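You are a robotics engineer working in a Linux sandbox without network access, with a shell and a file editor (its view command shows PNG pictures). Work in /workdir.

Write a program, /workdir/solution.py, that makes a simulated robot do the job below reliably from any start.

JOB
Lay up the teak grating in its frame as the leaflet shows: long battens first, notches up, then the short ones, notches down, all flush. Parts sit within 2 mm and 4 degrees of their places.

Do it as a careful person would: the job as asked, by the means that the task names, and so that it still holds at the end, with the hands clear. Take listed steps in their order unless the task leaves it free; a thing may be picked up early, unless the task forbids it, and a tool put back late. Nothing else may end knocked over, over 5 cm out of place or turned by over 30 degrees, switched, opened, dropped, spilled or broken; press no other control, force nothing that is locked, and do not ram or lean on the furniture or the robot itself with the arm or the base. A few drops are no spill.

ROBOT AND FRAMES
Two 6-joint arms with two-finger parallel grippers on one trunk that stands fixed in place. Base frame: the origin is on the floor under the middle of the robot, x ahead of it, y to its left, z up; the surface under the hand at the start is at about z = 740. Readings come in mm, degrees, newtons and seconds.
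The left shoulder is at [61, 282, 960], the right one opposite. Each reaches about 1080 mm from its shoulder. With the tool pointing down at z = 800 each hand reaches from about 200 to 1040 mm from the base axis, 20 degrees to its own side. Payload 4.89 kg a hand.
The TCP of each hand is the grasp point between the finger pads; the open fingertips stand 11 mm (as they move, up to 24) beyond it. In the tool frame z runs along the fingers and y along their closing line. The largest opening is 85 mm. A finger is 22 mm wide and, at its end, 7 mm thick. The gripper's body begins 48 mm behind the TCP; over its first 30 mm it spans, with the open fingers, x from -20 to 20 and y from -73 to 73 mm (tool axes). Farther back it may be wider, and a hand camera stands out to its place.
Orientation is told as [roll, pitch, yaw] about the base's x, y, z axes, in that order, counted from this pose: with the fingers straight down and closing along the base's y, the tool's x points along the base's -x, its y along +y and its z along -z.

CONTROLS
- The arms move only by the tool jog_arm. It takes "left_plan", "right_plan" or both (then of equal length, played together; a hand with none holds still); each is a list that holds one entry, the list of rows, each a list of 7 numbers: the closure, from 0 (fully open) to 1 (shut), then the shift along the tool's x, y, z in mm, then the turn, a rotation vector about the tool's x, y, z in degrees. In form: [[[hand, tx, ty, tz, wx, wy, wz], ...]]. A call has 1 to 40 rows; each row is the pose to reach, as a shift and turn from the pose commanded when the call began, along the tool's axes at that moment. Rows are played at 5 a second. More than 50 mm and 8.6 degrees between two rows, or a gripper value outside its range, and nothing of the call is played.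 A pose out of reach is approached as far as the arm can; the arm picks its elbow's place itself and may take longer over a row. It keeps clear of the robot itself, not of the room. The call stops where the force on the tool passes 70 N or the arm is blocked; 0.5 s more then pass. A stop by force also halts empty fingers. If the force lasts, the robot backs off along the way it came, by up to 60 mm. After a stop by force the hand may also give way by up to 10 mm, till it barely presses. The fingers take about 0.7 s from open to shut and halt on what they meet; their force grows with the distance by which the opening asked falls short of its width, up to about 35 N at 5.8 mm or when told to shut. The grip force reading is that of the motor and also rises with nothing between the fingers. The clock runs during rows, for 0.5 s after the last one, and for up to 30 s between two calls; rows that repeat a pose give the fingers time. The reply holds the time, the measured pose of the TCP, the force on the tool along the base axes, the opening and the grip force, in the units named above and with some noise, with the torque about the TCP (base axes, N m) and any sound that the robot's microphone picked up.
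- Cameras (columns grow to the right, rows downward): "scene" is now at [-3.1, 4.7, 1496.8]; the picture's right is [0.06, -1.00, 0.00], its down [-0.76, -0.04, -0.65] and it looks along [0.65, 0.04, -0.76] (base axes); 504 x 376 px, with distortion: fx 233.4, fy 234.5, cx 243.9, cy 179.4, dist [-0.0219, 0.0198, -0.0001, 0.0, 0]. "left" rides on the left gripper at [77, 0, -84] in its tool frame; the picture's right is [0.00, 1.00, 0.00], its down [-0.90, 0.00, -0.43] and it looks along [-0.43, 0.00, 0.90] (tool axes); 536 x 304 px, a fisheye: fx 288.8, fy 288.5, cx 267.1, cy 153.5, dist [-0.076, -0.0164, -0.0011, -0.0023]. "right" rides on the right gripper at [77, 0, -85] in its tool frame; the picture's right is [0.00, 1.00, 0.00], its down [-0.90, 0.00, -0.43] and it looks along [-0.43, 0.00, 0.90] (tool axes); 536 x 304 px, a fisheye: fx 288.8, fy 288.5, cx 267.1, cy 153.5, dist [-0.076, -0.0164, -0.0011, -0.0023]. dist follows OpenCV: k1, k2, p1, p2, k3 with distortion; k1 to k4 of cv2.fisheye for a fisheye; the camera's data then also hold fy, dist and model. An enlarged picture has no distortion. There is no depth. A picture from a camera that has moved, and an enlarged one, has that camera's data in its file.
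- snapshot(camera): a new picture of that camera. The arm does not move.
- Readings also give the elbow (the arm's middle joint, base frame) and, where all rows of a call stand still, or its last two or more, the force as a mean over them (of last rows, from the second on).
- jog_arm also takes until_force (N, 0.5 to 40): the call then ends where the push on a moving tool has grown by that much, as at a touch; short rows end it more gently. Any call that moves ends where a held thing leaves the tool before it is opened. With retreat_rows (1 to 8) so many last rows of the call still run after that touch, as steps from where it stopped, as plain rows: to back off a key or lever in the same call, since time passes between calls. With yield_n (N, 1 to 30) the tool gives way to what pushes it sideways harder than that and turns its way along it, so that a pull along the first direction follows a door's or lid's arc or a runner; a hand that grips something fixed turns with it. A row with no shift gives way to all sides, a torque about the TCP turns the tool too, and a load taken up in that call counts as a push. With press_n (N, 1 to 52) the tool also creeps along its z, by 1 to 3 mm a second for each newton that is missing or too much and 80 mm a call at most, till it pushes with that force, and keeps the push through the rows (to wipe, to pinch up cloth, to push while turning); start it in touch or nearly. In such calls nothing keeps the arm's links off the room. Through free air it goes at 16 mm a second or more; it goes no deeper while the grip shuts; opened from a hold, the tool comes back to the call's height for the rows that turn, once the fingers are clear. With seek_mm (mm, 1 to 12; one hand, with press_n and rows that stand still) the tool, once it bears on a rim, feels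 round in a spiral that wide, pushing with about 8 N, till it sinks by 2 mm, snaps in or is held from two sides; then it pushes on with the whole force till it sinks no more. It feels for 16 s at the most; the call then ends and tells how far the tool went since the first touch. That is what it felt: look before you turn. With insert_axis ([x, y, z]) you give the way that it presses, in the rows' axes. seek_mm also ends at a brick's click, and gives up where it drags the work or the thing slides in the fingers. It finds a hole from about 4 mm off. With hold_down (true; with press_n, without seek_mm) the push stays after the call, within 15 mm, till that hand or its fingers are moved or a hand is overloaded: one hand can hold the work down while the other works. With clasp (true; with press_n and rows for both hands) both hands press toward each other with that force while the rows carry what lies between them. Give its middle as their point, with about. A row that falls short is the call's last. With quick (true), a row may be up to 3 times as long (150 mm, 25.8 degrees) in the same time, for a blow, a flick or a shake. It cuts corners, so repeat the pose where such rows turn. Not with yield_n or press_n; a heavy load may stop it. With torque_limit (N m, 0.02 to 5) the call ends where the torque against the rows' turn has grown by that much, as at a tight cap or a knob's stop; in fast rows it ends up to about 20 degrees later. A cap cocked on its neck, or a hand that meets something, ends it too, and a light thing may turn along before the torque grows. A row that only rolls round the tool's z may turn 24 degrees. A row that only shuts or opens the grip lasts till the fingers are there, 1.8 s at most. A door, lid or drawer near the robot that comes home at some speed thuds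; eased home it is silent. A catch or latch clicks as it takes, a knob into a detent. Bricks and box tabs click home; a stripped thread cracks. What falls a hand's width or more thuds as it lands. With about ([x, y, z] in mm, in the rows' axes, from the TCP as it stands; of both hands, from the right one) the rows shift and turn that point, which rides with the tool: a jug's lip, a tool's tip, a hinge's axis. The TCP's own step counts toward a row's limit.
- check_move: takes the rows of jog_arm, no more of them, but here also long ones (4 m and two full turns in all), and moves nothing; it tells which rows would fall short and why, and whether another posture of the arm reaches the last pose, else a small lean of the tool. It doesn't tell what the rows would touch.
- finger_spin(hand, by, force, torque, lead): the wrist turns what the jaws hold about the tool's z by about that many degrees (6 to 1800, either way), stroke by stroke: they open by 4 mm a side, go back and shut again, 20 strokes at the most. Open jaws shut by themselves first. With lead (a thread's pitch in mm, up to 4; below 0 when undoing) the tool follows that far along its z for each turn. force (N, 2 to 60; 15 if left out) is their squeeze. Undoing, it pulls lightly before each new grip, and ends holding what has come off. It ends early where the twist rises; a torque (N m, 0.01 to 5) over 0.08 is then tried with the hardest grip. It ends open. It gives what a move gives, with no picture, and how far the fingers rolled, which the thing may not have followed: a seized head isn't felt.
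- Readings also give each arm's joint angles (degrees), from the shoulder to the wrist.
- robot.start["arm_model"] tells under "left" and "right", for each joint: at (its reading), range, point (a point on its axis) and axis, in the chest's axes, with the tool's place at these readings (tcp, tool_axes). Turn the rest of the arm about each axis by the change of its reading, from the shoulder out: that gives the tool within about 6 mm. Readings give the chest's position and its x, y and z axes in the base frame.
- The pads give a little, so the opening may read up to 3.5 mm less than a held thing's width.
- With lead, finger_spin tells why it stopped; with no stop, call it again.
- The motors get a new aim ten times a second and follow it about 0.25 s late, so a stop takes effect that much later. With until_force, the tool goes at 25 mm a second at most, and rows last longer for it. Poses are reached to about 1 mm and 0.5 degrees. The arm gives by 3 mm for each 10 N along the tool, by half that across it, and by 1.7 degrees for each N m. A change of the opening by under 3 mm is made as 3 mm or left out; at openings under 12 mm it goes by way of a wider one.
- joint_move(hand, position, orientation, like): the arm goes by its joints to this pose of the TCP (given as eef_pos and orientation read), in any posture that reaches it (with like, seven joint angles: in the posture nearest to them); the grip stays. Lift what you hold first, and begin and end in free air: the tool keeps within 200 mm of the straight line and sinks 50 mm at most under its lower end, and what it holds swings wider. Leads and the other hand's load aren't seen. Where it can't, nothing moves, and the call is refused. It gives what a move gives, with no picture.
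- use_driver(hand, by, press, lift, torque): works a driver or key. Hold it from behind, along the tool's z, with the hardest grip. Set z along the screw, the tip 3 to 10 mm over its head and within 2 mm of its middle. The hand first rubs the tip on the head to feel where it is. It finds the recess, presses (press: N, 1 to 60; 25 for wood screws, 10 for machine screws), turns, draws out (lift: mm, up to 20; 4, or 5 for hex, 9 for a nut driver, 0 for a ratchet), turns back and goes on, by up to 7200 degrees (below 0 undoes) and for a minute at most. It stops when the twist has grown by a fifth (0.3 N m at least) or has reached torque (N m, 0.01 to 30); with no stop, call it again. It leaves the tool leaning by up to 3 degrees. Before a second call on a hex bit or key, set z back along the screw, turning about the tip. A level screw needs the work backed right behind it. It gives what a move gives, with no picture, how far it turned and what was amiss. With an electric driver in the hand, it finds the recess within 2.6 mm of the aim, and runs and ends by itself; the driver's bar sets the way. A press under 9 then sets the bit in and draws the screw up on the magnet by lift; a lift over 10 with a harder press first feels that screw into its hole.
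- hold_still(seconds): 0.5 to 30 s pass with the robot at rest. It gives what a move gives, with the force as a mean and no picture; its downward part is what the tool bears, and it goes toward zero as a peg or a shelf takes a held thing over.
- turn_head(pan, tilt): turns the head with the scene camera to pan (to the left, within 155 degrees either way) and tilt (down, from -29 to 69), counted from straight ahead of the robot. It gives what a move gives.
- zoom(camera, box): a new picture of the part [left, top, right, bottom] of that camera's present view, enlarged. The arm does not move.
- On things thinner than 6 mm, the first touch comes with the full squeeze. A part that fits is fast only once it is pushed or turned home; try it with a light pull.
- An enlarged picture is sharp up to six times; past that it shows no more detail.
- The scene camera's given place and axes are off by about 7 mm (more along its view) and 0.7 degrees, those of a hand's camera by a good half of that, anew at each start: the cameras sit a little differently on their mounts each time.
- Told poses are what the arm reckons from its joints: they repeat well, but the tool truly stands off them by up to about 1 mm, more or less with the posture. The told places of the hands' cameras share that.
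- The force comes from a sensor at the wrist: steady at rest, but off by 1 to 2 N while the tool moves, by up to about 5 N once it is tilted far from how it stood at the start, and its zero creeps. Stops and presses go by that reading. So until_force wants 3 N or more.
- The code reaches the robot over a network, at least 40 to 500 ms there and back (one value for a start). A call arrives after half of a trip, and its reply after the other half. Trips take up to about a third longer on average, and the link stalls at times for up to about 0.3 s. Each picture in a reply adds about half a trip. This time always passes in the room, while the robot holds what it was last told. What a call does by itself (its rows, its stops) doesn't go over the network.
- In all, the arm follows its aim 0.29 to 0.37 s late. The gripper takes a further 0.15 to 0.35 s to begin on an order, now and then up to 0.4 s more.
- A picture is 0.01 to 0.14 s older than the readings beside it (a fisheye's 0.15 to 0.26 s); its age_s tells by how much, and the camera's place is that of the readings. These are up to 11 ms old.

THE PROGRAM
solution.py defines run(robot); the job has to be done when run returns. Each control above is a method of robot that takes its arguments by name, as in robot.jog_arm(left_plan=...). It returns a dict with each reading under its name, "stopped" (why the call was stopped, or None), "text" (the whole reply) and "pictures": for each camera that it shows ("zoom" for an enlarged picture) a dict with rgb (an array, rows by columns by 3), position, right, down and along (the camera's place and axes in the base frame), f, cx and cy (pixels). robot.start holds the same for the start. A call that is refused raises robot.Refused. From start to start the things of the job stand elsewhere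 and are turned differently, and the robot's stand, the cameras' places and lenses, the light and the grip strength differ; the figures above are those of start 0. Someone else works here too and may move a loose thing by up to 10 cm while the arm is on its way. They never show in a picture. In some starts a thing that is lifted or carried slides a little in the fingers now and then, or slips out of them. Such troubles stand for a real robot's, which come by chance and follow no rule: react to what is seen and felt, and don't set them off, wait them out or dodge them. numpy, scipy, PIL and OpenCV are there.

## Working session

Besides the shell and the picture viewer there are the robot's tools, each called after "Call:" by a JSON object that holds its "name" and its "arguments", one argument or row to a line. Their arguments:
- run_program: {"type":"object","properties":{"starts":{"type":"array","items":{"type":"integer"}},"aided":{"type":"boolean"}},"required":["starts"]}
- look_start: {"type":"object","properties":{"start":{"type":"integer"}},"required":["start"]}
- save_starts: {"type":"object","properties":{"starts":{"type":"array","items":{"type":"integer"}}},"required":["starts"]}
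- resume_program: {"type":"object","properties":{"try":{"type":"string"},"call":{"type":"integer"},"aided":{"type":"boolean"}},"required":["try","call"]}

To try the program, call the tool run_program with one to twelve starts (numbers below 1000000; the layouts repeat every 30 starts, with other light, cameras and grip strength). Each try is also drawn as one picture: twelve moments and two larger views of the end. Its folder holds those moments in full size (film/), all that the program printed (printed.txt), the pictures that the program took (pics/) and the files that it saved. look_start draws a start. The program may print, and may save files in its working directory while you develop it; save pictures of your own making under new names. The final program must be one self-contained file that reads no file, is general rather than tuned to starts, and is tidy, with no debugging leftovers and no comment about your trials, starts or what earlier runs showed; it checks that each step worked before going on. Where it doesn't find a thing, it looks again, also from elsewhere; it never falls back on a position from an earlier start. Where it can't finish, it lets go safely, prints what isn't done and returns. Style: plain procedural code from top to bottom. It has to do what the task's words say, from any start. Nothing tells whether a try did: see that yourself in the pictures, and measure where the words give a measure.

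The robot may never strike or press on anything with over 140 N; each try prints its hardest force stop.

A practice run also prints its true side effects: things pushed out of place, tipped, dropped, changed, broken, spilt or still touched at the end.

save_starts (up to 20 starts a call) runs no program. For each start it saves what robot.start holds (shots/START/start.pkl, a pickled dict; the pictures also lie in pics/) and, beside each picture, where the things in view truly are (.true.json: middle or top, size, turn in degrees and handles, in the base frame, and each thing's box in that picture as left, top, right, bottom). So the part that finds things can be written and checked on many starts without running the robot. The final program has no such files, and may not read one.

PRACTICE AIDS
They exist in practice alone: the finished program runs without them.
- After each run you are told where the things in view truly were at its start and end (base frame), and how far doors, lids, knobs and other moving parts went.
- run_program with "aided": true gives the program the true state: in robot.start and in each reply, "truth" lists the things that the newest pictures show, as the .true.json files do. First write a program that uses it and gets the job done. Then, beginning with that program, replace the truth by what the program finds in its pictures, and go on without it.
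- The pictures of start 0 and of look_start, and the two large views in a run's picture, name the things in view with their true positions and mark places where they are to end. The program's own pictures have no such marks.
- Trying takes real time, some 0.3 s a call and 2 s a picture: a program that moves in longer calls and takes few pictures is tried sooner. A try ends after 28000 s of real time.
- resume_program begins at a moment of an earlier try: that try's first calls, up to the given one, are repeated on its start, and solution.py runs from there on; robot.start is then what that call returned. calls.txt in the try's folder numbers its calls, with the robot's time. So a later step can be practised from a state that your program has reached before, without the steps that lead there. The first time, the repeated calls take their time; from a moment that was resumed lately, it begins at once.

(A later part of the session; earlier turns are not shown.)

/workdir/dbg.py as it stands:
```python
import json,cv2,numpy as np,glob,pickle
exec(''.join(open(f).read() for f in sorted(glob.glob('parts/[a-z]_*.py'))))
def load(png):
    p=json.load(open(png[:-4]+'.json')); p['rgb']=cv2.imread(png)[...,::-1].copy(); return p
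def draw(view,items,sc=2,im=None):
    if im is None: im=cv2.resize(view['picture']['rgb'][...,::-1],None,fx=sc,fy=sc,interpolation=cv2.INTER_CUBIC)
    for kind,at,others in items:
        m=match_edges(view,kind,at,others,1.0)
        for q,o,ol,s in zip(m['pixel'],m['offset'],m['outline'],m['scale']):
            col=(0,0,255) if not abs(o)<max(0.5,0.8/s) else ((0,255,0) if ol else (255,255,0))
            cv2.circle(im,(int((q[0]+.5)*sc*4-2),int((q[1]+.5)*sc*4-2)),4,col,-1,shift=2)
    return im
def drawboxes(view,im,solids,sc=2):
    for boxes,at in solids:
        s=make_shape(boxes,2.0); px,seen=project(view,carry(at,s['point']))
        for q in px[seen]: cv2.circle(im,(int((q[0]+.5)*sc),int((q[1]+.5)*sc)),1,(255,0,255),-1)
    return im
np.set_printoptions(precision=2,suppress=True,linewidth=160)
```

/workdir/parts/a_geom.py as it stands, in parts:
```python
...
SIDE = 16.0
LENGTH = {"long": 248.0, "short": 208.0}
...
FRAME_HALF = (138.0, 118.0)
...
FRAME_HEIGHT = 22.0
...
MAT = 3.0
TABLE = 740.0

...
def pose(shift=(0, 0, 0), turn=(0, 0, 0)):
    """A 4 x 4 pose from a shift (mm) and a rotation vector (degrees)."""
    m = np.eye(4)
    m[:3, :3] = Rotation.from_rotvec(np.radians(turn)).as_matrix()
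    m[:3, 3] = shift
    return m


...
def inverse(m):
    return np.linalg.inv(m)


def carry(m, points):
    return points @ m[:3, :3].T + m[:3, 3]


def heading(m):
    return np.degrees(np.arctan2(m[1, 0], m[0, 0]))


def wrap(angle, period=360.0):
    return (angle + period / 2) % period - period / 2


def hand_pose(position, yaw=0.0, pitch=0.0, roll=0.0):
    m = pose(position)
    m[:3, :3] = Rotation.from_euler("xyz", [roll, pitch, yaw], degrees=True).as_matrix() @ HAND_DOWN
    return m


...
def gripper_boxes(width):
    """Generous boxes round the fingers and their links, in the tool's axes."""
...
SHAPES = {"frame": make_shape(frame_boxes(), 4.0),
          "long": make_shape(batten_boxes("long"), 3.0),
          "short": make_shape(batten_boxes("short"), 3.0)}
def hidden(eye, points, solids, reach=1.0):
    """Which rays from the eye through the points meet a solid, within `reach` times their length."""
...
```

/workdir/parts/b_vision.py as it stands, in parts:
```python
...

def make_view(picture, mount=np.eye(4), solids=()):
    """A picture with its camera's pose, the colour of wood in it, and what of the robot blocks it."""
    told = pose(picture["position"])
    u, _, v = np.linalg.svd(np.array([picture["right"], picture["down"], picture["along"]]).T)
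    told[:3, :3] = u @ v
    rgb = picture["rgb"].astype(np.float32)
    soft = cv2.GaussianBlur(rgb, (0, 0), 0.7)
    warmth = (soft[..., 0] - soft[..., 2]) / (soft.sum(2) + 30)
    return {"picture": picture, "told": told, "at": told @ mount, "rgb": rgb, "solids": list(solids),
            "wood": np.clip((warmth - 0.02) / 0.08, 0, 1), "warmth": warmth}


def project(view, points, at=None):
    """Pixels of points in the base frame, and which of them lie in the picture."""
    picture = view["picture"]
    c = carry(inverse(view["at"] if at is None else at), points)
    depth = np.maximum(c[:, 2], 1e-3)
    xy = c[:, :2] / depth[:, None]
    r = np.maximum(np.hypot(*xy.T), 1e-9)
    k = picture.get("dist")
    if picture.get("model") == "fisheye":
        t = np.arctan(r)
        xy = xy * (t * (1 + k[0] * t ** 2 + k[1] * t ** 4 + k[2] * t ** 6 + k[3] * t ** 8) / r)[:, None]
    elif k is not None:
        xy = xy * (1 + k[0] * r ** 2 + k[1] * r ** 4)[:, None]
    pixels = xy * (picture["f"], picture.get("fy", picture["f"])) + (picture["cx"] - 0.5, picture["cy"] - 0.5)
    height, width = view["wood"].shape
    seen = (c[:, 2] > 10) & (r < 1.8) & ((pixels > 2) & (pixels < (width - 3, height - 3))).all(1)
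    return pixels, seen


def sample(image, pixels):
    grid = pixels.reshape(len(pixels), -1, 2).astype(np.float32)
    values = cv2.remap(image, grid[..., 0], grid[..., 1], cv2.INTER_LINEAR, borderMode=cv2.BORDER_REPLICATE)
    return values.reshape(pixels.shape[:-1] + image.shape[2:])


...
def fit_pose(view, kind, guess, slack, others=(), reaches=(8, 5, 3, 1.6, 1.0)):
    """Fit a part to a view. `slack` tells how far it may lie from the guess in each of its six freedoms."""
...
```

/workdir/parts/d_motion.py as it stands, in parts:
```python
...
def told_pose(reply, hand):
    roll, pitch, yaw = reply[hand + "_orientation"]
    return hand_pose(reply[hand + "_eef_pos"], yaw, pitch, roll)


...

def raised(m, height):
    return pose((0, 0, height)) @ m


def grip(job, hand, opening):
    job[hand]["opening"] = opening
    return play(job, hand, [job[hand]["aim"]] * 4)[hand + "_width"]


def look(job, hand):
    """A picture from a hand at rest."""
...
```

View /workdir/view/m1.png

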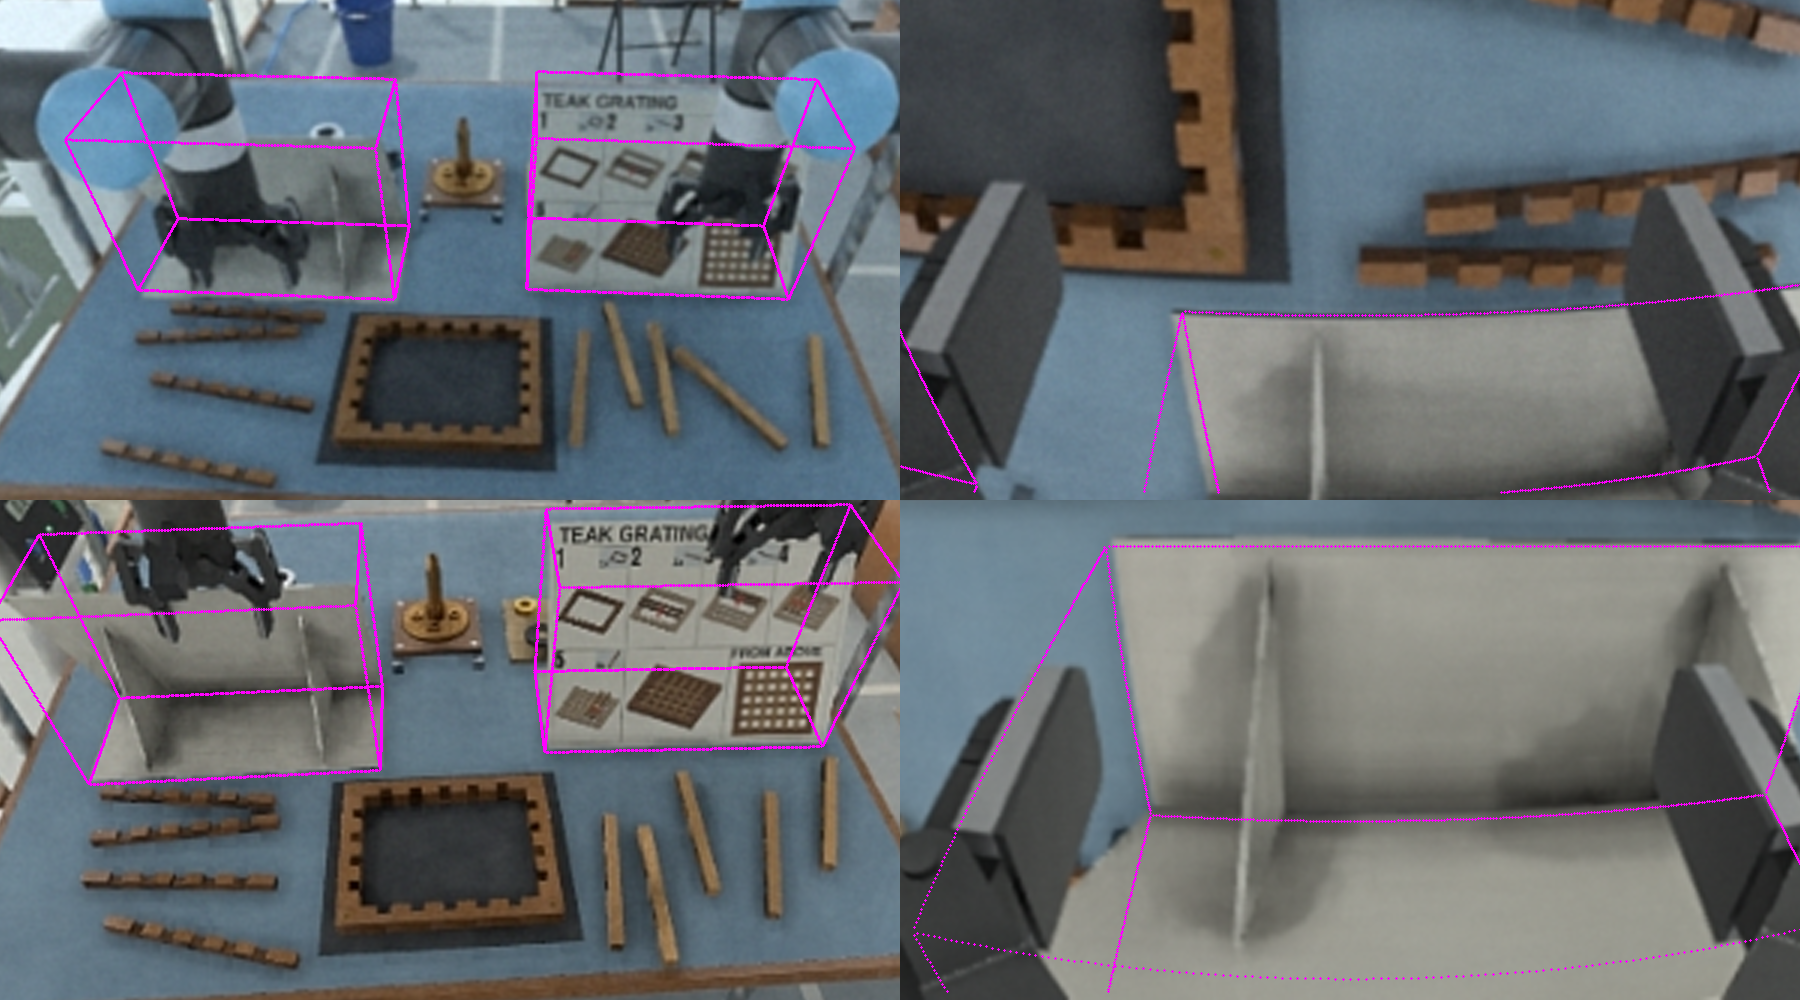

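```bash
cd /workdir && sed -i 's/(r < 1.8)/(r < 1.65)/' parts/b_vision.py && cat > parts/c_find.py <<'E'


# ---------------------------------------------------------------- searching a picture

def pattern(kind):
    """Patches (x, y, length, width) about a part's middle that show wood, and patches round it that don't."""
    if kind == "frame":
        a, b = FRAME_HALF
        full = [(s * (a - 11), 0, 12, 2 * b - 30) for s in (-1, 1)] + [(0, s * (b - 11), 2 * a - 30, 12) for s in (-1, 1)]
        clear = [(s * (a + 18), 0, 12, 2 * b) for s in (-1, 1)] + [(0, s * (b + 18), 2 * a, 12) for s in (-1, 1)]
        return full, clear
    half = LENGTH[kind] / 2
    full = [(x, 0, 33, 9) for x in np.linspace(20 - half, half - 20, 7)]
    clear = [(0, s * 18, 2 * half, 9) for s in (-1, 1)] + [(s * (half + 15), 0, 15, 9) for s in (-1, 1)]
    return full, clear


def wood_from_above(view, height, known):
    """A plan of the wood that a view shows at this height (0.5: unseen), and the place of its middle."""
    eye, along = view["at"][:3, 3], view["at"][:3, 2]
    middle = eye + along * (height - eye[2]) / along[2]
    x, y = np.meshgrid(*[GRID * np.arange(-PLAN, PLAN + 1)] * 2)
    points = middle + np.stack([x, y, 0 * x], 2).reshape(-1, 3)
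    pixels, seen = project(view, points)
    wood = sample(view["wood"], pixels.reshape(x.shape + (2,))).ravel()
    wood[hidden(eye, points, known, 1.1)] = 0.2
    wood[~seen | hidden(eye, points, view["solids"])] = 0.5
    return wood.reshape(x.shape), middle


def search(view, kind, height, known=(), count=10):
    """Poses at which a part of this kind may lie flat in a view, the likeliest first."""
    wood, middle = wood_from_above(view, height, known)
    peaks = []
    for angle in range(0, 180, 2):
        turned = cv2.warpAffine(wood, cv2.getRotationMatrix2D((PLAN, PLAN), angle, 1), wood.shape, borderValue=0.5)
        full, clear = (np.array([np.roll(cv2.blur(turned, (int(length / GRID) | 1, int(width / GRID) | 1)),
                                         (-round(y / GRID), -round(x / GRID)), (0, 1))
                                 for x, y, length, width in patches]) for patches in pattern(kind))
        score = (full.min(0) + full.mean(0) - clear.max(0) - clear.mean(0)) / 2
        for row, column in np.argwhere((score > 0.3) & (score >= cv2.dilate(score, np.ones((7, 15))))):
            shift = GRID * (column - PLAN), GRID * (row - PLAN), 0
            peaks.append((score[row, column], pose(middle, (0, 0, angle)) @ pose(shift)))
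    places = []
    for _, at in sorted(peaks, key=lambda peak: -peak[0]):
        if len(places) < count and not any(same_place(at, other, 20) for other in places):
            places.append(at)
    return places


def same_place(one, two, within):
    """Whether two bars lie within so many mm of each other, measured across them and half as strictly along them."""
    gap = inverse(one) @ two
    return abs(gap[0, 3]) < 2 * within and abs(gap[1, 3]) + 100 * abs(gap[1, 0]) < within


def bulk(kind, at, margin=0.0):
    """One box round a part."""
    boxes = SHAPES[kind]["boxes"]
    return np.array([[boxes[:, 0].min(0) - margin, boxes[:, 1].max(0) + margin]]), at
E
sed -i 's/^TABLE = 740.0/TABLE = 740.0\n\n# The plan in which parts are searched for: mm a cell, and cells from its middle to its edge.\nGRID = 3.0\nPLAN = 150/' parts/a_geom.py
cat > t3.py <<'E'
exec(open('dbg.py').read())
import time
for s in range(30):
    T=json.load(open(f'shots/{s}/pics/000_scene.true.json'))['things']
    F=[t for t in T if 'frame' in t['name']][0]
    v=make_view(load(f'shots/{s}/pics/000_scene.png'))
    t0=time.time(); c=search(v,'frame',754,count=4); t1=time.time()-t0
    out=[]
    for at in c:
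        f,q=fit_pose(v,'frame',pose((0,0,11))@at,(10,10,1,.3,.3,3),reaches=(14,10,6,3))
        out.append(np.r_[at[:2,3]-F['centre'][:2],wrap(heading(at)-F['yaw'],180),f[:2,3]-F['centre'][:2],wrap(heading(f)-F['yaw'],180),q])
    print(s,round(t1,2),len(c),*out[:2])
E
python t3.py
```

```text
0 0.21 3 [-8.2  -3.11  0.   -2.8  -3.84  0.81  0.89] [-7.33 -5.24 12.   -2.81 -3.83  0.86  0.89]
1 0.21 3 [-20.47   5.06   0.   -15.68   3.45  -0.08   0.95] [-20.18   3.45 -12.   -15.68   3.44  -0.12   0.95]
2 0.21 4 [ 3.36  7.52  0.   -1.82  3.03  0.19  0.94] [  1.79   3.18 -12.    -1.85   3.04   0.17   0.94]
3 0.2 4 [ 0.55 -1.6   0.    3.73 -0.69 -0.26  0.91] [  0.05  -0.26 -12.     3.71  -0.7   -0.31   0.91]
4 0.2 4 [ 2.59 11.64 -2.    2.09 11.13  0.    0.95] [ 1.69 11.23 10.    2.08 11.14  0.04  0.94]
5 0.2 3 [16.48 -2.48  0.   15.86 -3.05  0.14  0.91] [18.01 -0.86 12.   15.85 -3.05  0.16  0.9 ]
6 0.18 4 [-8.7  -4.33 -1.   -6.17 -6.05 -0.46  0.95] [ -9.9   -3.29 -13.    -6.18  -6.06  -0.5    0.95]
7 0.18 4 [-10.3  -12.6    0.    -7.16 -13.33   0.36   0.94] [-11.14 -13.64  12.    -7.18 -13.31   0.39   0.94]
8 0.19 4 [-31.44   6.82   0.   -23.71   8.14  -0.12   0.77] [-29.06   8.61 -12.   -27.36   7.36  -1.7    0.62]
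9 0.21 4 [ 4.26  0.53  0.    5.68 -0.19 -0.33  0.95] [560.99 -64.75  82.   558.05 -65.    81.69   0.25]
10 0.2 3 [-6.14 -7.24  0.   -4.69 -5.83  0.2   0.94] [-6.4  -7.5  12.   -4.72 -5.81  0.24  0.95]
11 0.21 4 [ 4.1  -1.29  1.   -1.9   0.05  0.72  0.93] [  4.4   -0.39 -11.    -1.9    0.04   0.67   0.93]
12 0.22 4 [ -5.01 -13.63  -2.    -3.69 -14.15  -0.94   0.95] [ -5.81 -15.54  10.    -3.7  -14.13  -0.92   0.95]
13 0.22 4 [-12.16   6.74   0.   -11.58   4.41   0.1    0.97] [ -8.93   3.76  10.   -11.58   4.41   0.13   0.97]
14 0.22 3 [8.04 5.33 0.   4.95 7.66 1.1  0.94] [10.13  5.16 12.    4.95  7.66  1.12  0.94]
15 0.21 4 [-4.02  0.94 -1.   -2.33  2.85 -0.13  0.93] [ -6.79  -0.55 -11.    -2.32   2.85  -0.18   0.93]
16 0.22 3 [-12.75 -11.3    0.    -8.86  -8.14  -0.47   0.83] [-11.45 -10.81 -12.    -8.93  -8.11  -0.58   0.83]
17 0.22 3 [-1.86  5.64  0.   -0.63  4.87  0.1   0.96] [ -0.11   5.95 -12.    -0.7    4.9    0.05   0.96]
18 0.21 3 [ 1.28 -7.22  0.    4.19 -8.14 -0.26  0.94] [  1.33  -6.58 -12.     4.22  -8.16  -0.3    0.94]
19 0.21 3 [ 7.   -6.25  0.    1.51 -6.15 -0.5   0.95] [  8.21  -5.26 -12.     1.49  -6.15  -0.52   0.95]
20 0.21 3 [10.98  5.21  0.   11.27  5.65 -0.47  0.93] [  9.45   5.87 -12.    11.28   5.63  -0.52   0.93]
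21 0.21 4 [ 3.9  -2.63 -2.    2.26 -1.49  0.01  0.96] [ 2.69 -3.21 10.    2.26 -1.47  0.04  0.95]
22 0.19 4 [ 6.69  6.12  0.    9.24  6.66 -0.28  0.9 ] [  9.09   6.66 -12.     9.28   6.63  -0.41   0.9 ]
23 0.18 3 [ 10.32 -19.29  -1.    12.63 -17.39  -0.24   0.96] [ 10.43 -17.96  11.    12.68 -17.46  -0.17   0.95]
24 0.17 3 [2.79 3.   0.   2.26 3.28 0.9  0.93] [ 3.51  3.79 12.    2.25  3.29  0.93  0.93]
25 0.19 3 [11.29 -0.27  0.   10.15 -2.18  0.04  0.95] [ 11.52  -1.07 -12.    10.16  -2.22  -0.02   0.95]
26 0.18 3 [-0.77  0.64  0.    1.89  2.87 -0.13  0.91] [-0.48  0.97 12.    1.89  2.86 -0.08  0.91]
27 0.17 3 [-9.45 11.48  1.   -9.5  10.98  0.5   0.91] [-11.52   9.96 -11.    -9.53  10.99   0.39   0.91]
28 0.17 3 [-8.98 -3.19 -2.    3.25 -4.42 -0.74  0.93] [-8.58 -4.26 10.    3.27 -4.44 -0.66  0.93]
29 0.18 3 [ -5.72 -16.23  -1.    -0.8  -14.48  -0.36   0.94] [ -4.19 -15.61  11.    -0.67 -14.41  -0.3    0.93]
```

```bash
cd /workdir && cat >> parts/c_find.py <<'E'


def frame_in(view, top, others=()):
    """The frame's pose in a view that shows most of it, or None."""
    for guess in search(view, "frame", top - FRAME_HEIGHT / 2, [bulk(*other) for other in others], 3):
        at, quality = fit_pose(view, "frame", raised(guess, FRAME_HEIGHT / 2), (10, 10, 1, 0.3, 0.3, 3),
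                               reaches=(14, 10, 6, 3, 1.6))
        if quality > 0.5:
            return flat(at, top)
    return None


def battens_in(view, frame, table):
    """The loose battens that a view shows lying flat on the table, as (kind, pose)."""
    found = []
    for kind in LENGTH:
        known = [bulk("frame", frame, 2)] + [bulk(*batten) for batten in found]
        for guess in search(view, kind, table + SIDE / 2, known):
            at, quality = fit_pose(view, kind, guess, (6, 4, 0.2, 0.1, 0.1, 2), known, reaches=(8, 5, 3, 1.6))
            if DEBUG: print('   cand',kind,at[:2,3],round(heading(at)),round(quality,2))
            if quality > 0.6 and not any(same_place(at, other, 12) for _, other in found):
                found.append((kind, flat(at, table + SIDE / 2)))
    return found
E
python - <<'E'
s=open('/workdir/parts/a_geom.py').read()
s=s.replace('''def hand_pose(''','''def raised(m, height):
    return pose((0, 0, height)) @ m


def flat(m, height):
    """The same place and heading, level at this height."""
    return pose((m[0, 3], m[1, 3], height), (0, 0, heading(m)))


def hand_pose(''')
open('/workdir/parts/a_geom.py','w').write(s)
s=open('/workdir/parts/d_motion.py').read()
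s=s.replace('''def raised(m, height):
    return pose((0, 0, height)) @ m


''','')
open('/workdir/parts/d_motion.py','w').write(s)
E
cat > t4.py <<'E'
exec(open('dbg.py').read())
import time,sys
DEBUG=len(sys.argv)>1
for s in (map(int,sys.argv[1:]) if DEBUG else range(30)):
    T=json.load(open(f'shots/{s}/pics/000_scene.true.json'))['things']
    S=pickle.load(open(f'shots/{s}/start.pkl','rb'))
    F=[t for t in T if 'frame' in t['name']][0]
    frame=pose((*F['centre'][:2],765),(0,0,F['yaw']))
    for h in ('left','right'):
        v=make_view(S['pictures'][h],solids=[(gripper_boxes(85),told_pose(S,h))])
        t0=time.time(); B=battens_in(v,frame,740); t1=time.time()-t0
        out=[]
        for k,at in B:
            d=[(np.hypot(*(at[:2,3]-t['centre'][:2])),t) for t in T if t['name'].startswith(k)]
            e,t=min(d,key=lambda x:x[0])
            out.append(f"{k[0]}{e:.0f}/{wrap(heading(at)-t['yaw'],180):.0f}"+('!!!' if e>12 else ''))
        vis=0
        for t in T:
            if 'batten' in t['name']:
                p=carry(pose(t['centre'],(0,0,t['yaw'])),np.linspace(-1,1,9)[:,None]*[t['size'][0]/2+10,0,0])
                vis+=(project(v,p)[1]&~hidden(v['at'][:3,3],p,v['solids'])).all() and (t['name'][0]=='l')==(h=='left')
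        f=frame_in(v,765)
        print(s,h,round(t1,1),'visible',vis,*out,'| frame',None if f is None else np.r_[f[:2,3]-frame[:2,3],wrap(heading(f)-F['yaw'],180)])
E
python t4.py
```

```text
0 left 1.1 visible 2 l4/-1 l4/0 l6/-0 s5/-1 s203/-84!!! s337/-84!!! s525/-84!!! | frame [-0.29 -5.09 -0.37]
0 right 1.1 visible 5 l574/-72!!! l626/-79!!! s5/1 s6/0 s2/1 | frame [-1.58 -3.45  0.5 ]
1 left 0.9 visible 3 l4/-1 l5/-1 l3/-0 l329/-17!!! | frame [-4.77 -3.07 -0.4 ]
1 right 0.8 visible 2 s1/-0 s2/-0 s1/0 s3/-0 | frame [-2.46  2.41  0.07]
2 left 1.1 visible 3 l8/-0 l8/0 l9/0 l8/-1 l283/19!!! l183/20!!! s15/1!!! s318/7!!! s148/-87!!! s17/0!!! s156/-87!!! | frame [0.99 8.31 0.53]
2 right 1.3 visible 5 l582/-84!!! l631/89!!! s3/-0 s6/1 s3/1 | frame [-5.55  3.47  0.61]
3 left 1.2 visible 3 l4/-0 l5/-0 l4/1 l4/0 l551/-1!!! s8/-1 s7/-1 s556/-84!!! | frame [1.4  3.04 0.1 ]
3 right 0.9 visible 4 l587/-87!!! s0/-0 s1/0 s3/-1 s1/-0 s268/-85!!! | frame [ 0.36 -0.89  0.09]
4 left 0.8 visible 2 l4/0 l4/-0 l4/0 | frame [ 3.9  -0.15 -0.43]
4 right 1.1 visible 1 l839/-5!!! l593/80!!! s6/-0 s13/0!!! | frame [-0.84 -1.51 -0.43]
5 left 1.1 visible 3 l5/0 l6/1 l5/0 l263/3!!! l134/3!!! l371/-1!!! l215/3!!! l127/3!!! s5/-0 s38/1!!! | frame [ 1.47 -5.4  -0.33]
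5 right 0.9 visible 2 l816/35!!! l624/88!!! l579/-87!!! l520/80!!! s4/0 | frame [-2.31  0.18 -0.4 ]
6 left 0.8 visible 4 l1/-0 l1/-0 l2/-0 | frame [ 0.84 -0.01 -0.04]
6 right 1.0 visible 3 l603/-84!!! l506/-84!!! l563/-89!!! s3/0 s3/-0 s41/-0!!! | frame [-2.27  0.76 -0.04]
7 left 0.9 visible 3 l2/0 l3/-0 l2/-0 l2/0 s314/-88!!! | frame [ 1.73 -2.05 -0.01]
7 right 1.2 visible 4 l568/89!!! l216/-19!!! l826/-19!!! l750/-19!!! s0/0 s0/0 s2/0 s1/0 | frame [-2.23  0.89  0.38]
8 left 1.0 visible 2 l1/0 l2/0 l1/-0 l239/-1!!! l432/-1!!! l170/-1!!! l139/-1!!! l311/-1!!! s3/-1 | frame [ 0.85  0.06 -0.11]
8 right 1.2 visible 4 l552/84!!! l499/-87!!! l816/32!!! s5/-0 s5/-1 s242/87!!! | frame [ 2.82  5.32 -0.28]
9 left 0.9 visible 3 l4/-0 l3/0 l6/1 l317/3!!! | frame [ 5.91 -0.94  0.26]
9 right 1.1 visible 0 l621/-84!!! l576/89!!! | frame [ 1.72 -1.94  0.05]
10 left 0.9 visible 4 l3/-0 l3/-0 l3/0 l3/0 s2/-0 | frame [ 1.54 -2.86 -0.39]
10 right 0.8 visible 0 s7/-1 s7/-0 s6/-0 | frame None
11 left 0.8 visible 4 l4/-0 l4/-0 l5/-0 l546/-81!!! | frame [ 1.25 -3.4   0.02]
11 right 1.1 visible 2 l585/-84!!! l542/-80!!! s3/0 s2/0 s3/-0 s243/86!!! | frame [-0.74 -1.04  0.3 ]
12 left 1.2 visible 2 l3/-1 l3/0 l2/0 l455/-9!!! s713/-86!!! s663/-87!!! | frame [-1.04  2.75 -0.19]
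12 right 1.0 visible 3 l659/82!!! l733/76!!! l612/80!!! l542/77!!! s5/1 | frame [-0.89 -2.58  0.25]
13 left 0.9 visible 3 l1/1 l3/-0 s14/-0!!! s12/0 | frame [1.75 0.8  0.3 ]
13 right 1.1 visible 4 s6/0 s3/1 s8/-0 s5/0 s10/0 s331/86!!! s250/-10!!! s226/86!!! | frame [-6.09  0.07  0.41]
14 left 0.9 visible 3 l5/0 l6/1 l4/0 l10/1 s3/-0 | frame [-3.63 -2.03  0.34]
14 right 1.0 visible 2 s5/1 s4/0 s92/1!!! s51/0!!! | frame [1.61 3.52 0.49]
15 left 1.1 visible 2 l6/1 l124/20!!! l465/4!!! l103/20!!! l319/4!!! l254/5!!! l181/21!!! l387/4!!! s15/0!!! | frame [8.73 2.42 0.72]
15 right 1.1 visible 4 l596/-78!!! l546/-86!!! l661/-78!!! s3/0 s3/-0 | frame [-0.02  0.98  0.13]
16 left 0.9 visible 4 l3/-1 l2/1 l2/1 l3/-0 s792/6!!! | frame [-1.56 -1.8  -0.42]
16 right 0.9 visible 1 s7/-1 s6/-0 s8/0 | frame [ 3.47 -2.56 -0.4 ]
17 left 0.8 visible 3 l3/0 l4/-0 l3/-0 l3/-0 s5/-1 | frame [-0.17 -3.76  0.06]
17 right 1.0 visible 4 l515/-82!!! s4/1 s4/0 s4/0 s10/0 | frame [-2.77 -3.16  0.36]
18 left 1.1 visible 3 l2/-1 l3/-1 l2/-0 s4/-2 s5/-2 | frame [-1.2  -0.76 -0.45]
18 right 1.2 visible 3 l541/88!!! l573/-20!!! l441/-21!!! l494/-20!!! l868/-20!!! l622/-20!!! s8/-0 s7/-1 s8/-0 s378/-82!!! s442/-82!!! s8/-1 | frame [-5.22  0.77  0.12]
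19 left 0.8 visible 3 l2/0 l2/0 l3/-0 | frame None
19 right 1.2 visible 5 l506/88!!! l562/86!!! s2/-0 s1/-1 s2/-1 s256/86!!! | frame [3.7  1.05 0.01]
20 left 0.8 visible 2 l5/0 l6/-0 l8/-0 s8/-0 | frame [ 6.92 -3.41  0.15]
20 right 1.1 visible 3 l605/90!!! l643/-87!!! l540/-82!!! l691/88!!! s5/-0 | frame [-3.45 -4.61  0.42]
21 left 0.9 visible 3 l5/0 l5/-0 s11/-0 | frame [-4.27  5.05 -0.42]
21 right 1.0 visible 1 l644/-76!!! s4/-0 s4/0 | frame [-2.2   6.2   0.35]
22 left 1.2 visible 2 l2/-0 l2/-0 l392/9!!! l163/9!!! l227/9!!! s509/79!!! s542/86!!! s761/82!!! s738/82!!! s664/82!!! s706/82!!! | frame [ 0.12 -2.84 -0.21]
22 right 1.3 visible 5 l836/47!!! l538/-79!!! l588/-80!!! l459/-81!!! l209/9!!! l267/9!!! l805/9!!! s9/-1 s9/-0 s186/88!!! s173/88!!! s180/88!!! s227/88!!! | frame [ 2.3  -6.34 -0.05]
23 left 0.7 visible 1 l2/0 l1/-0 | frame None
23 right 0.7 visible 0 | frame None
24 left 1.1 visible 2 l2/-1 l2/-0 l3/-0 | frame [-2.3  -3.38 -0.27]
24 right 1.1 visible 3 l668/78!!! l581/-87!!! s5/-0 s5/0 s10/1 | frame [0.3  5.81 0.16]
25 left 1.1 visible 2 l3/0 l2/0 l3/-0 l396/6!!! | frame [-0.09  1.67  0.05]
25 right 1.1 visible 3 l536/-81!!! l437/6!!! l381/6!!! l510/6!!! l332/6!!! l559/6!!! s5/-1 s3/-0 s3/-1 s4/-1 s520/77!!! s223/89!!! s201/89!!! | frame [ 3.49 -1.46 -0.33]
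26 left 1.0 visible 3 l1/-0 l1/-0 l1/0 s4/-0 | frame [1.21 0.19 0.15]
26 right 1.1 visible 4 l512/86!!! s6/-0 s6/-0 s8/0 s6/0 s467/-87!!! | frame [-1.59 -5.54  0.08]
27 left 0.8 visible 3 l1/0 l0/0 l0/1 l1/1 | frame [ 2.43 -0.95  0.67]
27 right 1.0 visible 4 l520/-86!!! s1/0 s1/1 s0/0 s1/0 s318/85!!! | frame [-3.76  0.23  0.61]
28 left 0.7 visible 3 l5/-1 l6/-1 l6/-0 l4/-1 | frame [-3.55 -4.72 -0.61]
28 right 1.0 visible 5 l635/81!!! l558/-87!!! l425/-24!!! s4/-0 s3/1 s4/-0 | frame [3.24 0.28 0.04]
29 left 1.1 visible 3 l7/-0 l6/-1 l6/-0 l207/4!!! s11/-1 s11/-1 s125/89!!! s205/89!!! s251/90!!! | frame [6.98 2.73 0.05]
29 right 1.0 visible 4 l498/-85!!! s1/0 s4/-0 s3/0 | frame [-3.38  0.66  0.33]
```

```bash
cd /workdir && cat > t5.py <<'E'
exec(open('dbg.py').read())
for s in range(30):
    T=json.load(open(f'shots/{s}/pics/000_scene.true.json'))['things']
    S=pickle.load(open(f'shots/{s}/start.pkl','rb'))
    F=[t for t in T if 'frame' in t['name']][0]
    line=[]
    for h in ('left','right'):
        v=make_view(S['pictures'][h],solids=[(gripper_boxes(85),told_pose(S,h))])
        def st(p):
            px,seen=project(v,p); seen&=~hidden(v['at'][:3,3],p,v['solids'])
            if seen.sum()<3: return np.array([np.nan]*3)
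            return np.percentile(sample(v['warmth'],px[seen]),[15,50,85])
        tb=[];wd=[]
        for t in T:
            if 'batten' in t['name'] and (t['name'][0]=='l')==(h=='left'):
                at=pose(t['centre'],(0,0,t['yaw']))
                tb+=[carry(at,np.array([[x,y,0] for x in np.linspace(-90,90,10) for y in (-22,22)]))]
                wd+=[carry(at,np.array([[x,0,0] for x in np.linspace(-90,90,20)]))]
        mat=carry(pose(F['centre']),np.random.uniform(-50,50,(50,3))*[1,1,0])
        pap=[carry(pose(t['centre'],(0,0,t['yaw'])),np.array([[x,-80,-120] for x in np.linspace(-200,200,40)])) for t in T if t['name']=='leaflet' and t['yaw']<0]
        line+=[h[0],'table',st(np.vstack(tb)),'wood',st(np.vstack(wd))[:2],'mat',st(mat)[1:2]]
    line+=['paper',st(pap[0]) if pap else '']
    print(s,*line)
E
python t5.py
```

```text
0 l table [-0.11 -0.1  -0.1 ] wood [0.14 0.2 ] mat [-0.04] r table [-0.12 -0.11 -0.11] wood [0.15 0.16] mat [-0.06] paper [-0.01 -0.01  0.11]
1 l table [-0.1  -0.1  -0.09] wood [0.19 0.21] mat [-0.03] r table [-0.13 -0.12 -0.12] wood [0.14 0.15] mat [-0.07] paper [-0.02 -0.02 -0.02]
2 l table [-0.09 -0.09 -0.08] wood [0.18 0.21] mat [-0.02] r table [-0.09 -0.08 -0.08] wood [0.18 0.19] mat [-0.03] paper [0.01 0.02 0.11]
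3 l table [-0.07 -0.07 -0.07] wood [0.16 0.22] mat [-0.] r table [-0.08 -0.07 -0.07] wood [0.19 0.2 ] mat [-0.01] paper [0.03 0.03 0.03]
4 l table [-0.09 -0.08 -0.08] wood [0.19 0.21] mat [-0.02] r table [-0.09 -0.08 -0.07] wood [0.17 0.18] mat [-0.03] paper [0.01 0.01 0.14]
5 l table [-0.1  -0.09 -0.09] wood [0.19 0.21] mat [-0.03] r table [-0.1  -0.1  -0.09] wood [0.16 0.18] mat [-0.04] paper [0.   0.01 0.01]
6 l table [-0.12 -0.11 -0.11] wood [0.17 0.2 ] mat [-0.05] r table [-0.15 -0.14 -0.13] wood [0.13 0.14] mat [-0.09] paper [-0.04 -0.04  0.02]
7 l table [-0.1  -0.09 -0.09] wood [0.18 0.2 ] mat [-0.03] r table [-0.07 -0.07 -0.06] wood [0.19 0.2 ] mat [-0.01] paper 
8 l table [-0.12 -0.11 -0.11] wood [0.14 0.19] mat [-0.05] r table [-0.08 -0.08 -0.07] wood [0.18 0.19] mat [-0.02] paper [0.03 0.03 0.03]
9 l table [-0.08 -0.08 -0.08] wood [0.18 0.22] mat [-0.01] r table [-0.08 -0.07 -0.07] wood [0.2 0.2] mat [-0.01] paper [0.03 0.03 0.18]
10 l table [-0.14 -0.13 -0.13] wood [0.15 0.18] mat [-0.07] r table [-0.13 -0.13 -0.11] wood [0.13 0.14] mat [-0.07] paper [-0.02 -0.01  0.06]
11 l table [-0.17 -0.17 -0.17] wood [0.1  0.14] mat [-0.11] r table [-0.13 -0.12 -0.11] wood [0.15 0.15] mat [-0.07] paper [-0.02 -0.02 -0.02]
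12 l table [-0.12 -0.12 -0.11] wood [0.17 0.19] mat [-0.05] r table [-0.11 -0.11 -0.1 ] wood [0.16 0.17] mat [-0.05] paper [-0.   -0.    0.09]
13 l table [-0.12 -0.12 -0.11] wood [0.09 0.17] mat [-0.06] r table [-0.1  -0.09 -0.04] wood [0.15 0.17] mat [-0.04] paper [0.   0.01 0.01]
14 l table [-0.09 -0.09 -0.09] wood [0.17 0.2 ] mat [-0.03] r table [-0.08 -0.07 -0.07] wood [0.18 0.2 ] mat [-0.01] paper [0.03 0.03 0.14]
15 l table [-0.08 -0.07 -0.07] wood [0.17 0.21] mat [-0.01] r table [-0.08 -0.07 -0.07] wood [0.19 0.2 ] mat [-0.02] paper [0.03 0.03 0.07]
16 l table [-0.14 -0.13 -0.13] wood [0.15 0.18] mat [-0.07] r table [-0.11 -0.11 -0.1 ] wood [0.15 0.16] mat [-0.05] paper [-0.01 -0.01  0.08]
17 l table [-0.12 -0.12 -0.12] wood [0.17 0.19] mat [-0.06] r table [-0.1  -0.1  -0.09] wood [0.17 0.17] mat [-0.04] paper [0.01 0.01 0.14]
18 l table [-0.13 -0.13 -0.13] wood [0.13 0.17] mat [-0.07] r table [-0.12 -0.11 -0.11] wood [0.15 0.16] mat [-0.06] paper 
19 l table [-0.09 -0.09 -0.09] wood [0.21 0.22] mat [-0.03] r table [-0.1  -0.09 -0.09] wood [0.17 0.18] mat [-0.03] paper [0.01 0.01 0.01]
20 l table [-0.14 -0.13 -0.13] wood [0.05 0.15] mat [-0.07] r table [-0.12 -0.12 -0.11] wood [0.14 0.15] mat [-0.06] paper [-0.02 -0.01  0.12]
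21 l table [-0.09 -0.09 -0.09] wood [0.19 0.21] mat [-0.03] r table [-0.08 -0.08 -0.07] wood [0.18 0.19] mat [-0.02] paper [0.03 0.03 0.18]
22 l table [-0.08 -0.08 -0.06] wood [0.21 0.23] mat [-0.01] r table [-0.08 -0.08 -0.04] wood [0.1  0.13] mat [-0.02] paper 
23 l table [-0.12 -0.12 -0.11] wood [0.17 0.2 ] mat [-0.06] r table [-0.11 -0.11 -0.11] wood [0.15 0.16] mat [-0.05] paper [-0.   -0.    0.06]
24 l table [-0.1  -0.09 -0.09] wood [0.2  0.22] mat [-0.02] r table [-0.07 -0.07 -0.03] wood [0.18 0.19] mat [-0.01] paper [0.03 0.04 0.04]
25 l table [-0.13 -0.13 -0.12] wood [0.14 0.18] mat [-0.06] r table [-0.12 -0.11 -0.1 ] wood [0.15 0.15] mat [-0.06] paper 
26 l table [-0.1  -0.1  -0.09] wood [0.19 0.22] mat [-0.04] r table [-0.11 -0.11 -0.1 ] wood [0.13 0.14] mat [-0.06] paper [-0.01 -0.01 -0.01]
27 l table [-0.14 -0.13 -0.13] wood [0.17 0.18] mat [-0.07] r table [-0.07 -0.06 -0.06] wood [0.2  0.21] mat [-0.] paper [0.04 0.04 0.05]
28 l table [-0.14 -0.14 -0.13] wood [0.14 0.16] mat [-0.08] r table [-0.14 -0.14 -0.13] wood [0.13 0.13] mat [-0.08] paper 
29 l table [-0.1  -0.1  -0.07] wood [0.15 0.17] mat [-0.04] r table [-0.09 -0.09 -0.08] wood [0.18 0.19] mat [-0.03] paper [0.02 0.02 0.02]
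```

```bash
cd /workdir && python - <<'E'
s=open('parts/b_vision.py').read()
old=s[s.index('def make_view'):s.index('def project')]
new='''def warmth_of(picture):
    soft = cv2.GaussianBlur(picture["rgb"].astype(np.float32), (0, 0), 0.7)
    return (soft[..., 0] - soft[..., 2]) / (soft.sum(2) + 30)


def table_colour(picture):
    """The warmth that a camera gives to the blue table top, the coolest large thing in sight."""
    return float(np.percentile(warmth_of(picture), 8))


def make_view(picture, blue, mount=np.eye(4), solids=()):
    """A picture with its camera's pose, the colour of wood in it, and what of the robot blocks it."""
    told = pose(picture["position"])
    u, _, v = np.linalg.svd(np.array([picture["right"], picture["down"], picture["along"]]).T)
    told[:3, :3] = u @ v
    warmth = warmth_of(picture) - blue
    return {"picture": picture, "told": told, "at": told @ mount, "rgb": picture["rgb"].astype(np.float32),
            "solids": list(solids), "warmth": warmth, "wood": np.clip((warmth - 0.13) / 0.08, 0, 1)}


'''
open('parts/b_vision.py','w').write(s.replace(old,new))
s=open('parts/c_find.py').read()
old=s[s.index('def battens_in'):]
new='''def warmth_at(view, points, known=()):
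    """The colour that a view shows at these points; nan where it doesn't show them."""
    pixels, seen = project(view, points)
    eye = view["at"][:3, 3]
    seen &= ~hidden(eye, points, view["solids"]) & ~hidden(eye, points, known, 1.1)
    return np.where(seen, sample(view["warmth"], pixels), np.nan)


def stands_out(view, kind, at, known):
    """Whether a view shows, from not too flat an angle, a bar of wood of just this length amid the table top."""
    half, eye = LENGTH[kind] / 2, view["at"][:3, 3]
    line = np.linspace(5 - half, half - 5, 25)[:, None] * (1, 0, 0)
    ends = carry(at, np.array([(half + 14, 0, 0), (-half - 14, 0, 0)]))
    if np.hypot(*(ends - eye)[:, :2].T).max() > 1.15 * (eye[2] - at[2, 3]) or np.isnan(warmth_at(view, ends)).any():
        return False
    body = warmth_at(view, carry(at, line))
    flanks = warmth_at(view, carry(at, np.vstack([line + (0, 19, 0), line - (0, 19, 0)])), known)
    return (min(body[0], body[-1]) > 0.15 and (body < 0.15).sum() < 2 and (flanks >= 0.085).mean() < 0.55
            and not (warmth_at(view, ends, known) > 0.15).any())


def battens_in(view, frame, table):
    """The loose battens that a view shows lying flat on the table, as (kind, pose)."""
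    found = []
    for kind in LENGTH:
        known = [bulk("frame", frame, 2)] + [bulk(*batten) for batten in found]
        for guess in search(view, kind, table + SIDE / 2, known):
            at, quality = fit_pose(view, kind, guess, (6, 4, 0.2, 0.1, 0.1, 2), known, reaches=(8, 8, 5, 3, 1.6))
            if DEBUG: print('   cand',kind,at[:2,3],round(heading(at)),round(quality,2),stands_out(view, kind, at, known))
            if quality > 0.6 and stands_out(view, kind, at, known):
                if not any(same_place(at, other, 12) for _, other in found):
                    found.append((kind, flat(at, table + SIDE / 2)))
    return found
'''
open('parts/c_find.py','w').write(s.replace(old,new))
E
sed -i "s/v=make_view(S\['pictures'\]\[h\],/v=make_view(S['pictures'][h],table_colour(S['pictures'][h]),/" t4.py && python t4.py
```

```text
0 left 1.3 visible 2 l4/-1 l4/0 l6/-0 | frame [-0.28 -5.1  -0.37]
0 right 1.2 visible 5 s4/1 s3/1 s5/1 s2/1 s6/0 | frame [-1.58 -3.44  0.5 ]
1 left 1.1 visible 3 l4/-1 | frame [-4.77 -3.07 -0.4 ]
1 right 0.9 visible 2 s1/-0 s2/-0 | frame [-2.45  2.42  0.07]
2 left 1.1 visible 3 l8/0 l8/-0 l8/0 l8/-1 s318/7!!! | frame [0.99 8.31 0.53]
2 right 1.3 visible 5 s4/-0 s3/-0 s3/0 s6/1 s3/1 | frame [-5.55  3.47  0.61]
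3 left 1.4 visible 3 l4/1 l5/-0 l4/-0 l4/0 s7/-1 | frame [1.4  3.04 0.1 ]
3 right 1.2 visible 4 s0/-0 s1/-0 s1/0 s3/-1 | frame [ 0.36 -0.89  0.09]
4 left 0.8 visible 2 l4/0 l4/-0 l4/0 | frame [ 3.9  -0.15 -0.43]
4 right 1.3 visible 1 s4/0 | frame [-0.84 -1.52 -0.43]
5 left 2.0 visible 3 l5/0 l6/1 l5/0 | frame [ 1.47 -5.4  -0.33]
5 right 1.4 visible 2 s4/0 s5/-0 | frame [-2.31  0.18 -0.4 ]
6 left 1.4 visible 4 l1/-0 l1/-0 l2/-0 | frame [ 0.84 -0.   -0.04]
6 right 2.0 visible 3 s3/0 s2/0 | frame [-2.27  0.77 -0.04]
7 left 1.3 visible 3 l3/-0 l2/0 l2/-0 l2/0 | frame [ 1.73 -2.05 -0.01]
7 right 1.6 visible 4 s1/0 s0/0 s0/0 | frame [-2.23  0.89  0.38]
8 left 1.7 visible 2 l1/0 l2/0 | frame [ 0.85  0.06 -0.11]
8 right 1.6 visible 4 s6/0 s5/-0 s6/-0 s5/-1 | frame [ 2.82  5.32 -0.28]
9 left 1.0 visible 3 l4/-0 l3/0 l6/1 | frame [ 5.91 -0.93  0.26]
9 right 1.2 visible 0 | frame [ 1.73 -1.93  0.05]
10 left 1.2 visible 4 l3/-0 l3/-0 l3/0 l3/0 | frame [ 1.54 -2.86 -0.37]
10 right 1.2 visible 0 | frame None
11 left 1.0 visible 4 l3/-0 l4/-0 l5/-0 l4/-0 | frame [ 1.25 -3.41  0.02]
11 right 1.5 visible 2 s2/1 s3/0 | frame [-0.75 -1.04  0.3 ]
12 left 1.4 visible 2 l3/-1 l3/0 | frame [-1.04  2.76 -0.19]
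12 right 1.5 visible 3 s3/0 s4/-0 | frame [-0.89 -2.58  0.25]
13 left 1.3 visible 3 l1/1 l3/-0 | frame [1.75 0.79 0.3 ]
13 right 1.5 visible 4 s6/0 s3/1 s8/-0 s5/0 | frame [-6.09  0.07  0.41]
14 left 1.1 visible 3 l5/0 l6/1 l4/0 | frame [-3.63 -2.03  0.34]
14 right 1.5 visible 2 s5/1 s4/0 | frame [1.61 3.51 0.49]
15 left 1.5 visible 2 l6/1 | frame [8.73 2.42 0.72]
15 right 1.5 visible 4 s3/0 s0/-0 s1/0 s3/-0 | frame [-0.03  0.98  0.14]
16 left 1.2 visible 4 l2/1 l3/-1 l2/1 l3/-0 | frame [-1.56 -1.81 -0.42]
16 right 1.3 visible 1 s7/-1 | frame [ 3.46 -2.56 -0.41]
17 left 1.2 visible 3 l4/-0 l3/0 l3/-0 l3/-0 | frame [-0.17 -3.76  0.06]
17 right 1.2 visible 4 s4/-0 s4/1 s4/0 | frame [-2.77 -3.17  0.36]
18 left 1.1 visible 3 l3/-1 l2/-1 l2/-0 | frame [-1.19 -0.77 -0.47]
18 right 1.2 visible 3 s8/-0 s7/-1 s6/-1 | frame [-5.22  0.77  0.12]
19 left 0.9 visible 3 l2/0 l2/0 l3/-0 | frame None
19 right 1.1 visible 5 s2/-0 s2/-0 s3/-1 s1/-1 s2/-1 | frame [3.69 1.05 0.01]
20 left 0.9 visible 2 l5/0 l6/-0 | frame [ 6.92 -3.41  0.16]
20 right 1.1 visible 3 s3/0 s4/1 s5/-0 | frame [-3.45 -4.6   0.42]
21 left 0.8 visible 3 l5/0 l5/-0 | frame [-4.26  5.05 -0.41]
21 right 1.0 visible 1 s4/-0 | frame [-2.21  6.18  0.35]
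22 left 1.2 visible 2 l2/-0 l2/-0 | frame [ 0.12 -2.84 -0.21]
22 right 1.2 visible 5 l459/-81!!! s8/-1 s9/-0 s9/-1 s8/0 s9/-0 | frame [ 2.29 -6.35 -0.05]
23 left 0.8 visible 1 l2/0 | frame None
23 right 0.7 visible 0 | frame None
24 left 1.1 visible 2 l2/-1 l2/-0 | frame [-2.29 -3.39 -0.27]
24 right 1.1 visible 3 s5/-0 s5/0 s10/1 | frame [0.3  5.81 0.16]
25 left 1.1 visible 2 l2/0 l3/0 | frame [-0.09  1.67  0.05]
25 right 1.1 visible 3 s5/-1 s4/-0 s3/-0 | frame [ 3.49 -1.46 -0.33]
26 left 0.9 visible 3 l1/-0 l1/-0 l1/0 | frame [1.22 0.19 0.15]
26 right 1.1 visible 4 s6/0 s6/-0 s6/-0 s7/0 | frame [-1.59 -5.54  0.08]
27 left 1.2 visible 3 l1/0 l0/0 l0/1 | frame [ 2.43 -0.95  0.67]
27 right 1.1 visible 4 s1/0 s1/0 s1/1 s0/0 | frame [-3.76  0.23  0.61]
28 left 1.0 visible 3 l5/-1 l6/-1 l6/-0 | frame [-3.54 -4.72 -0.62]
28 right 1.2 visible 5 s5/0 s4/-0 s5/0 s4/-0 | frame [3.25 0.29 0.03]
29 left 1.2 visible 3 l7/-0 l6/-1 l6/-0 | frame [6.98 2.73 0.05]
29 right 1.1 visible 4 s1/0 s4/-0 s3/0 | frame [-3.38  0.66  0.33]
```

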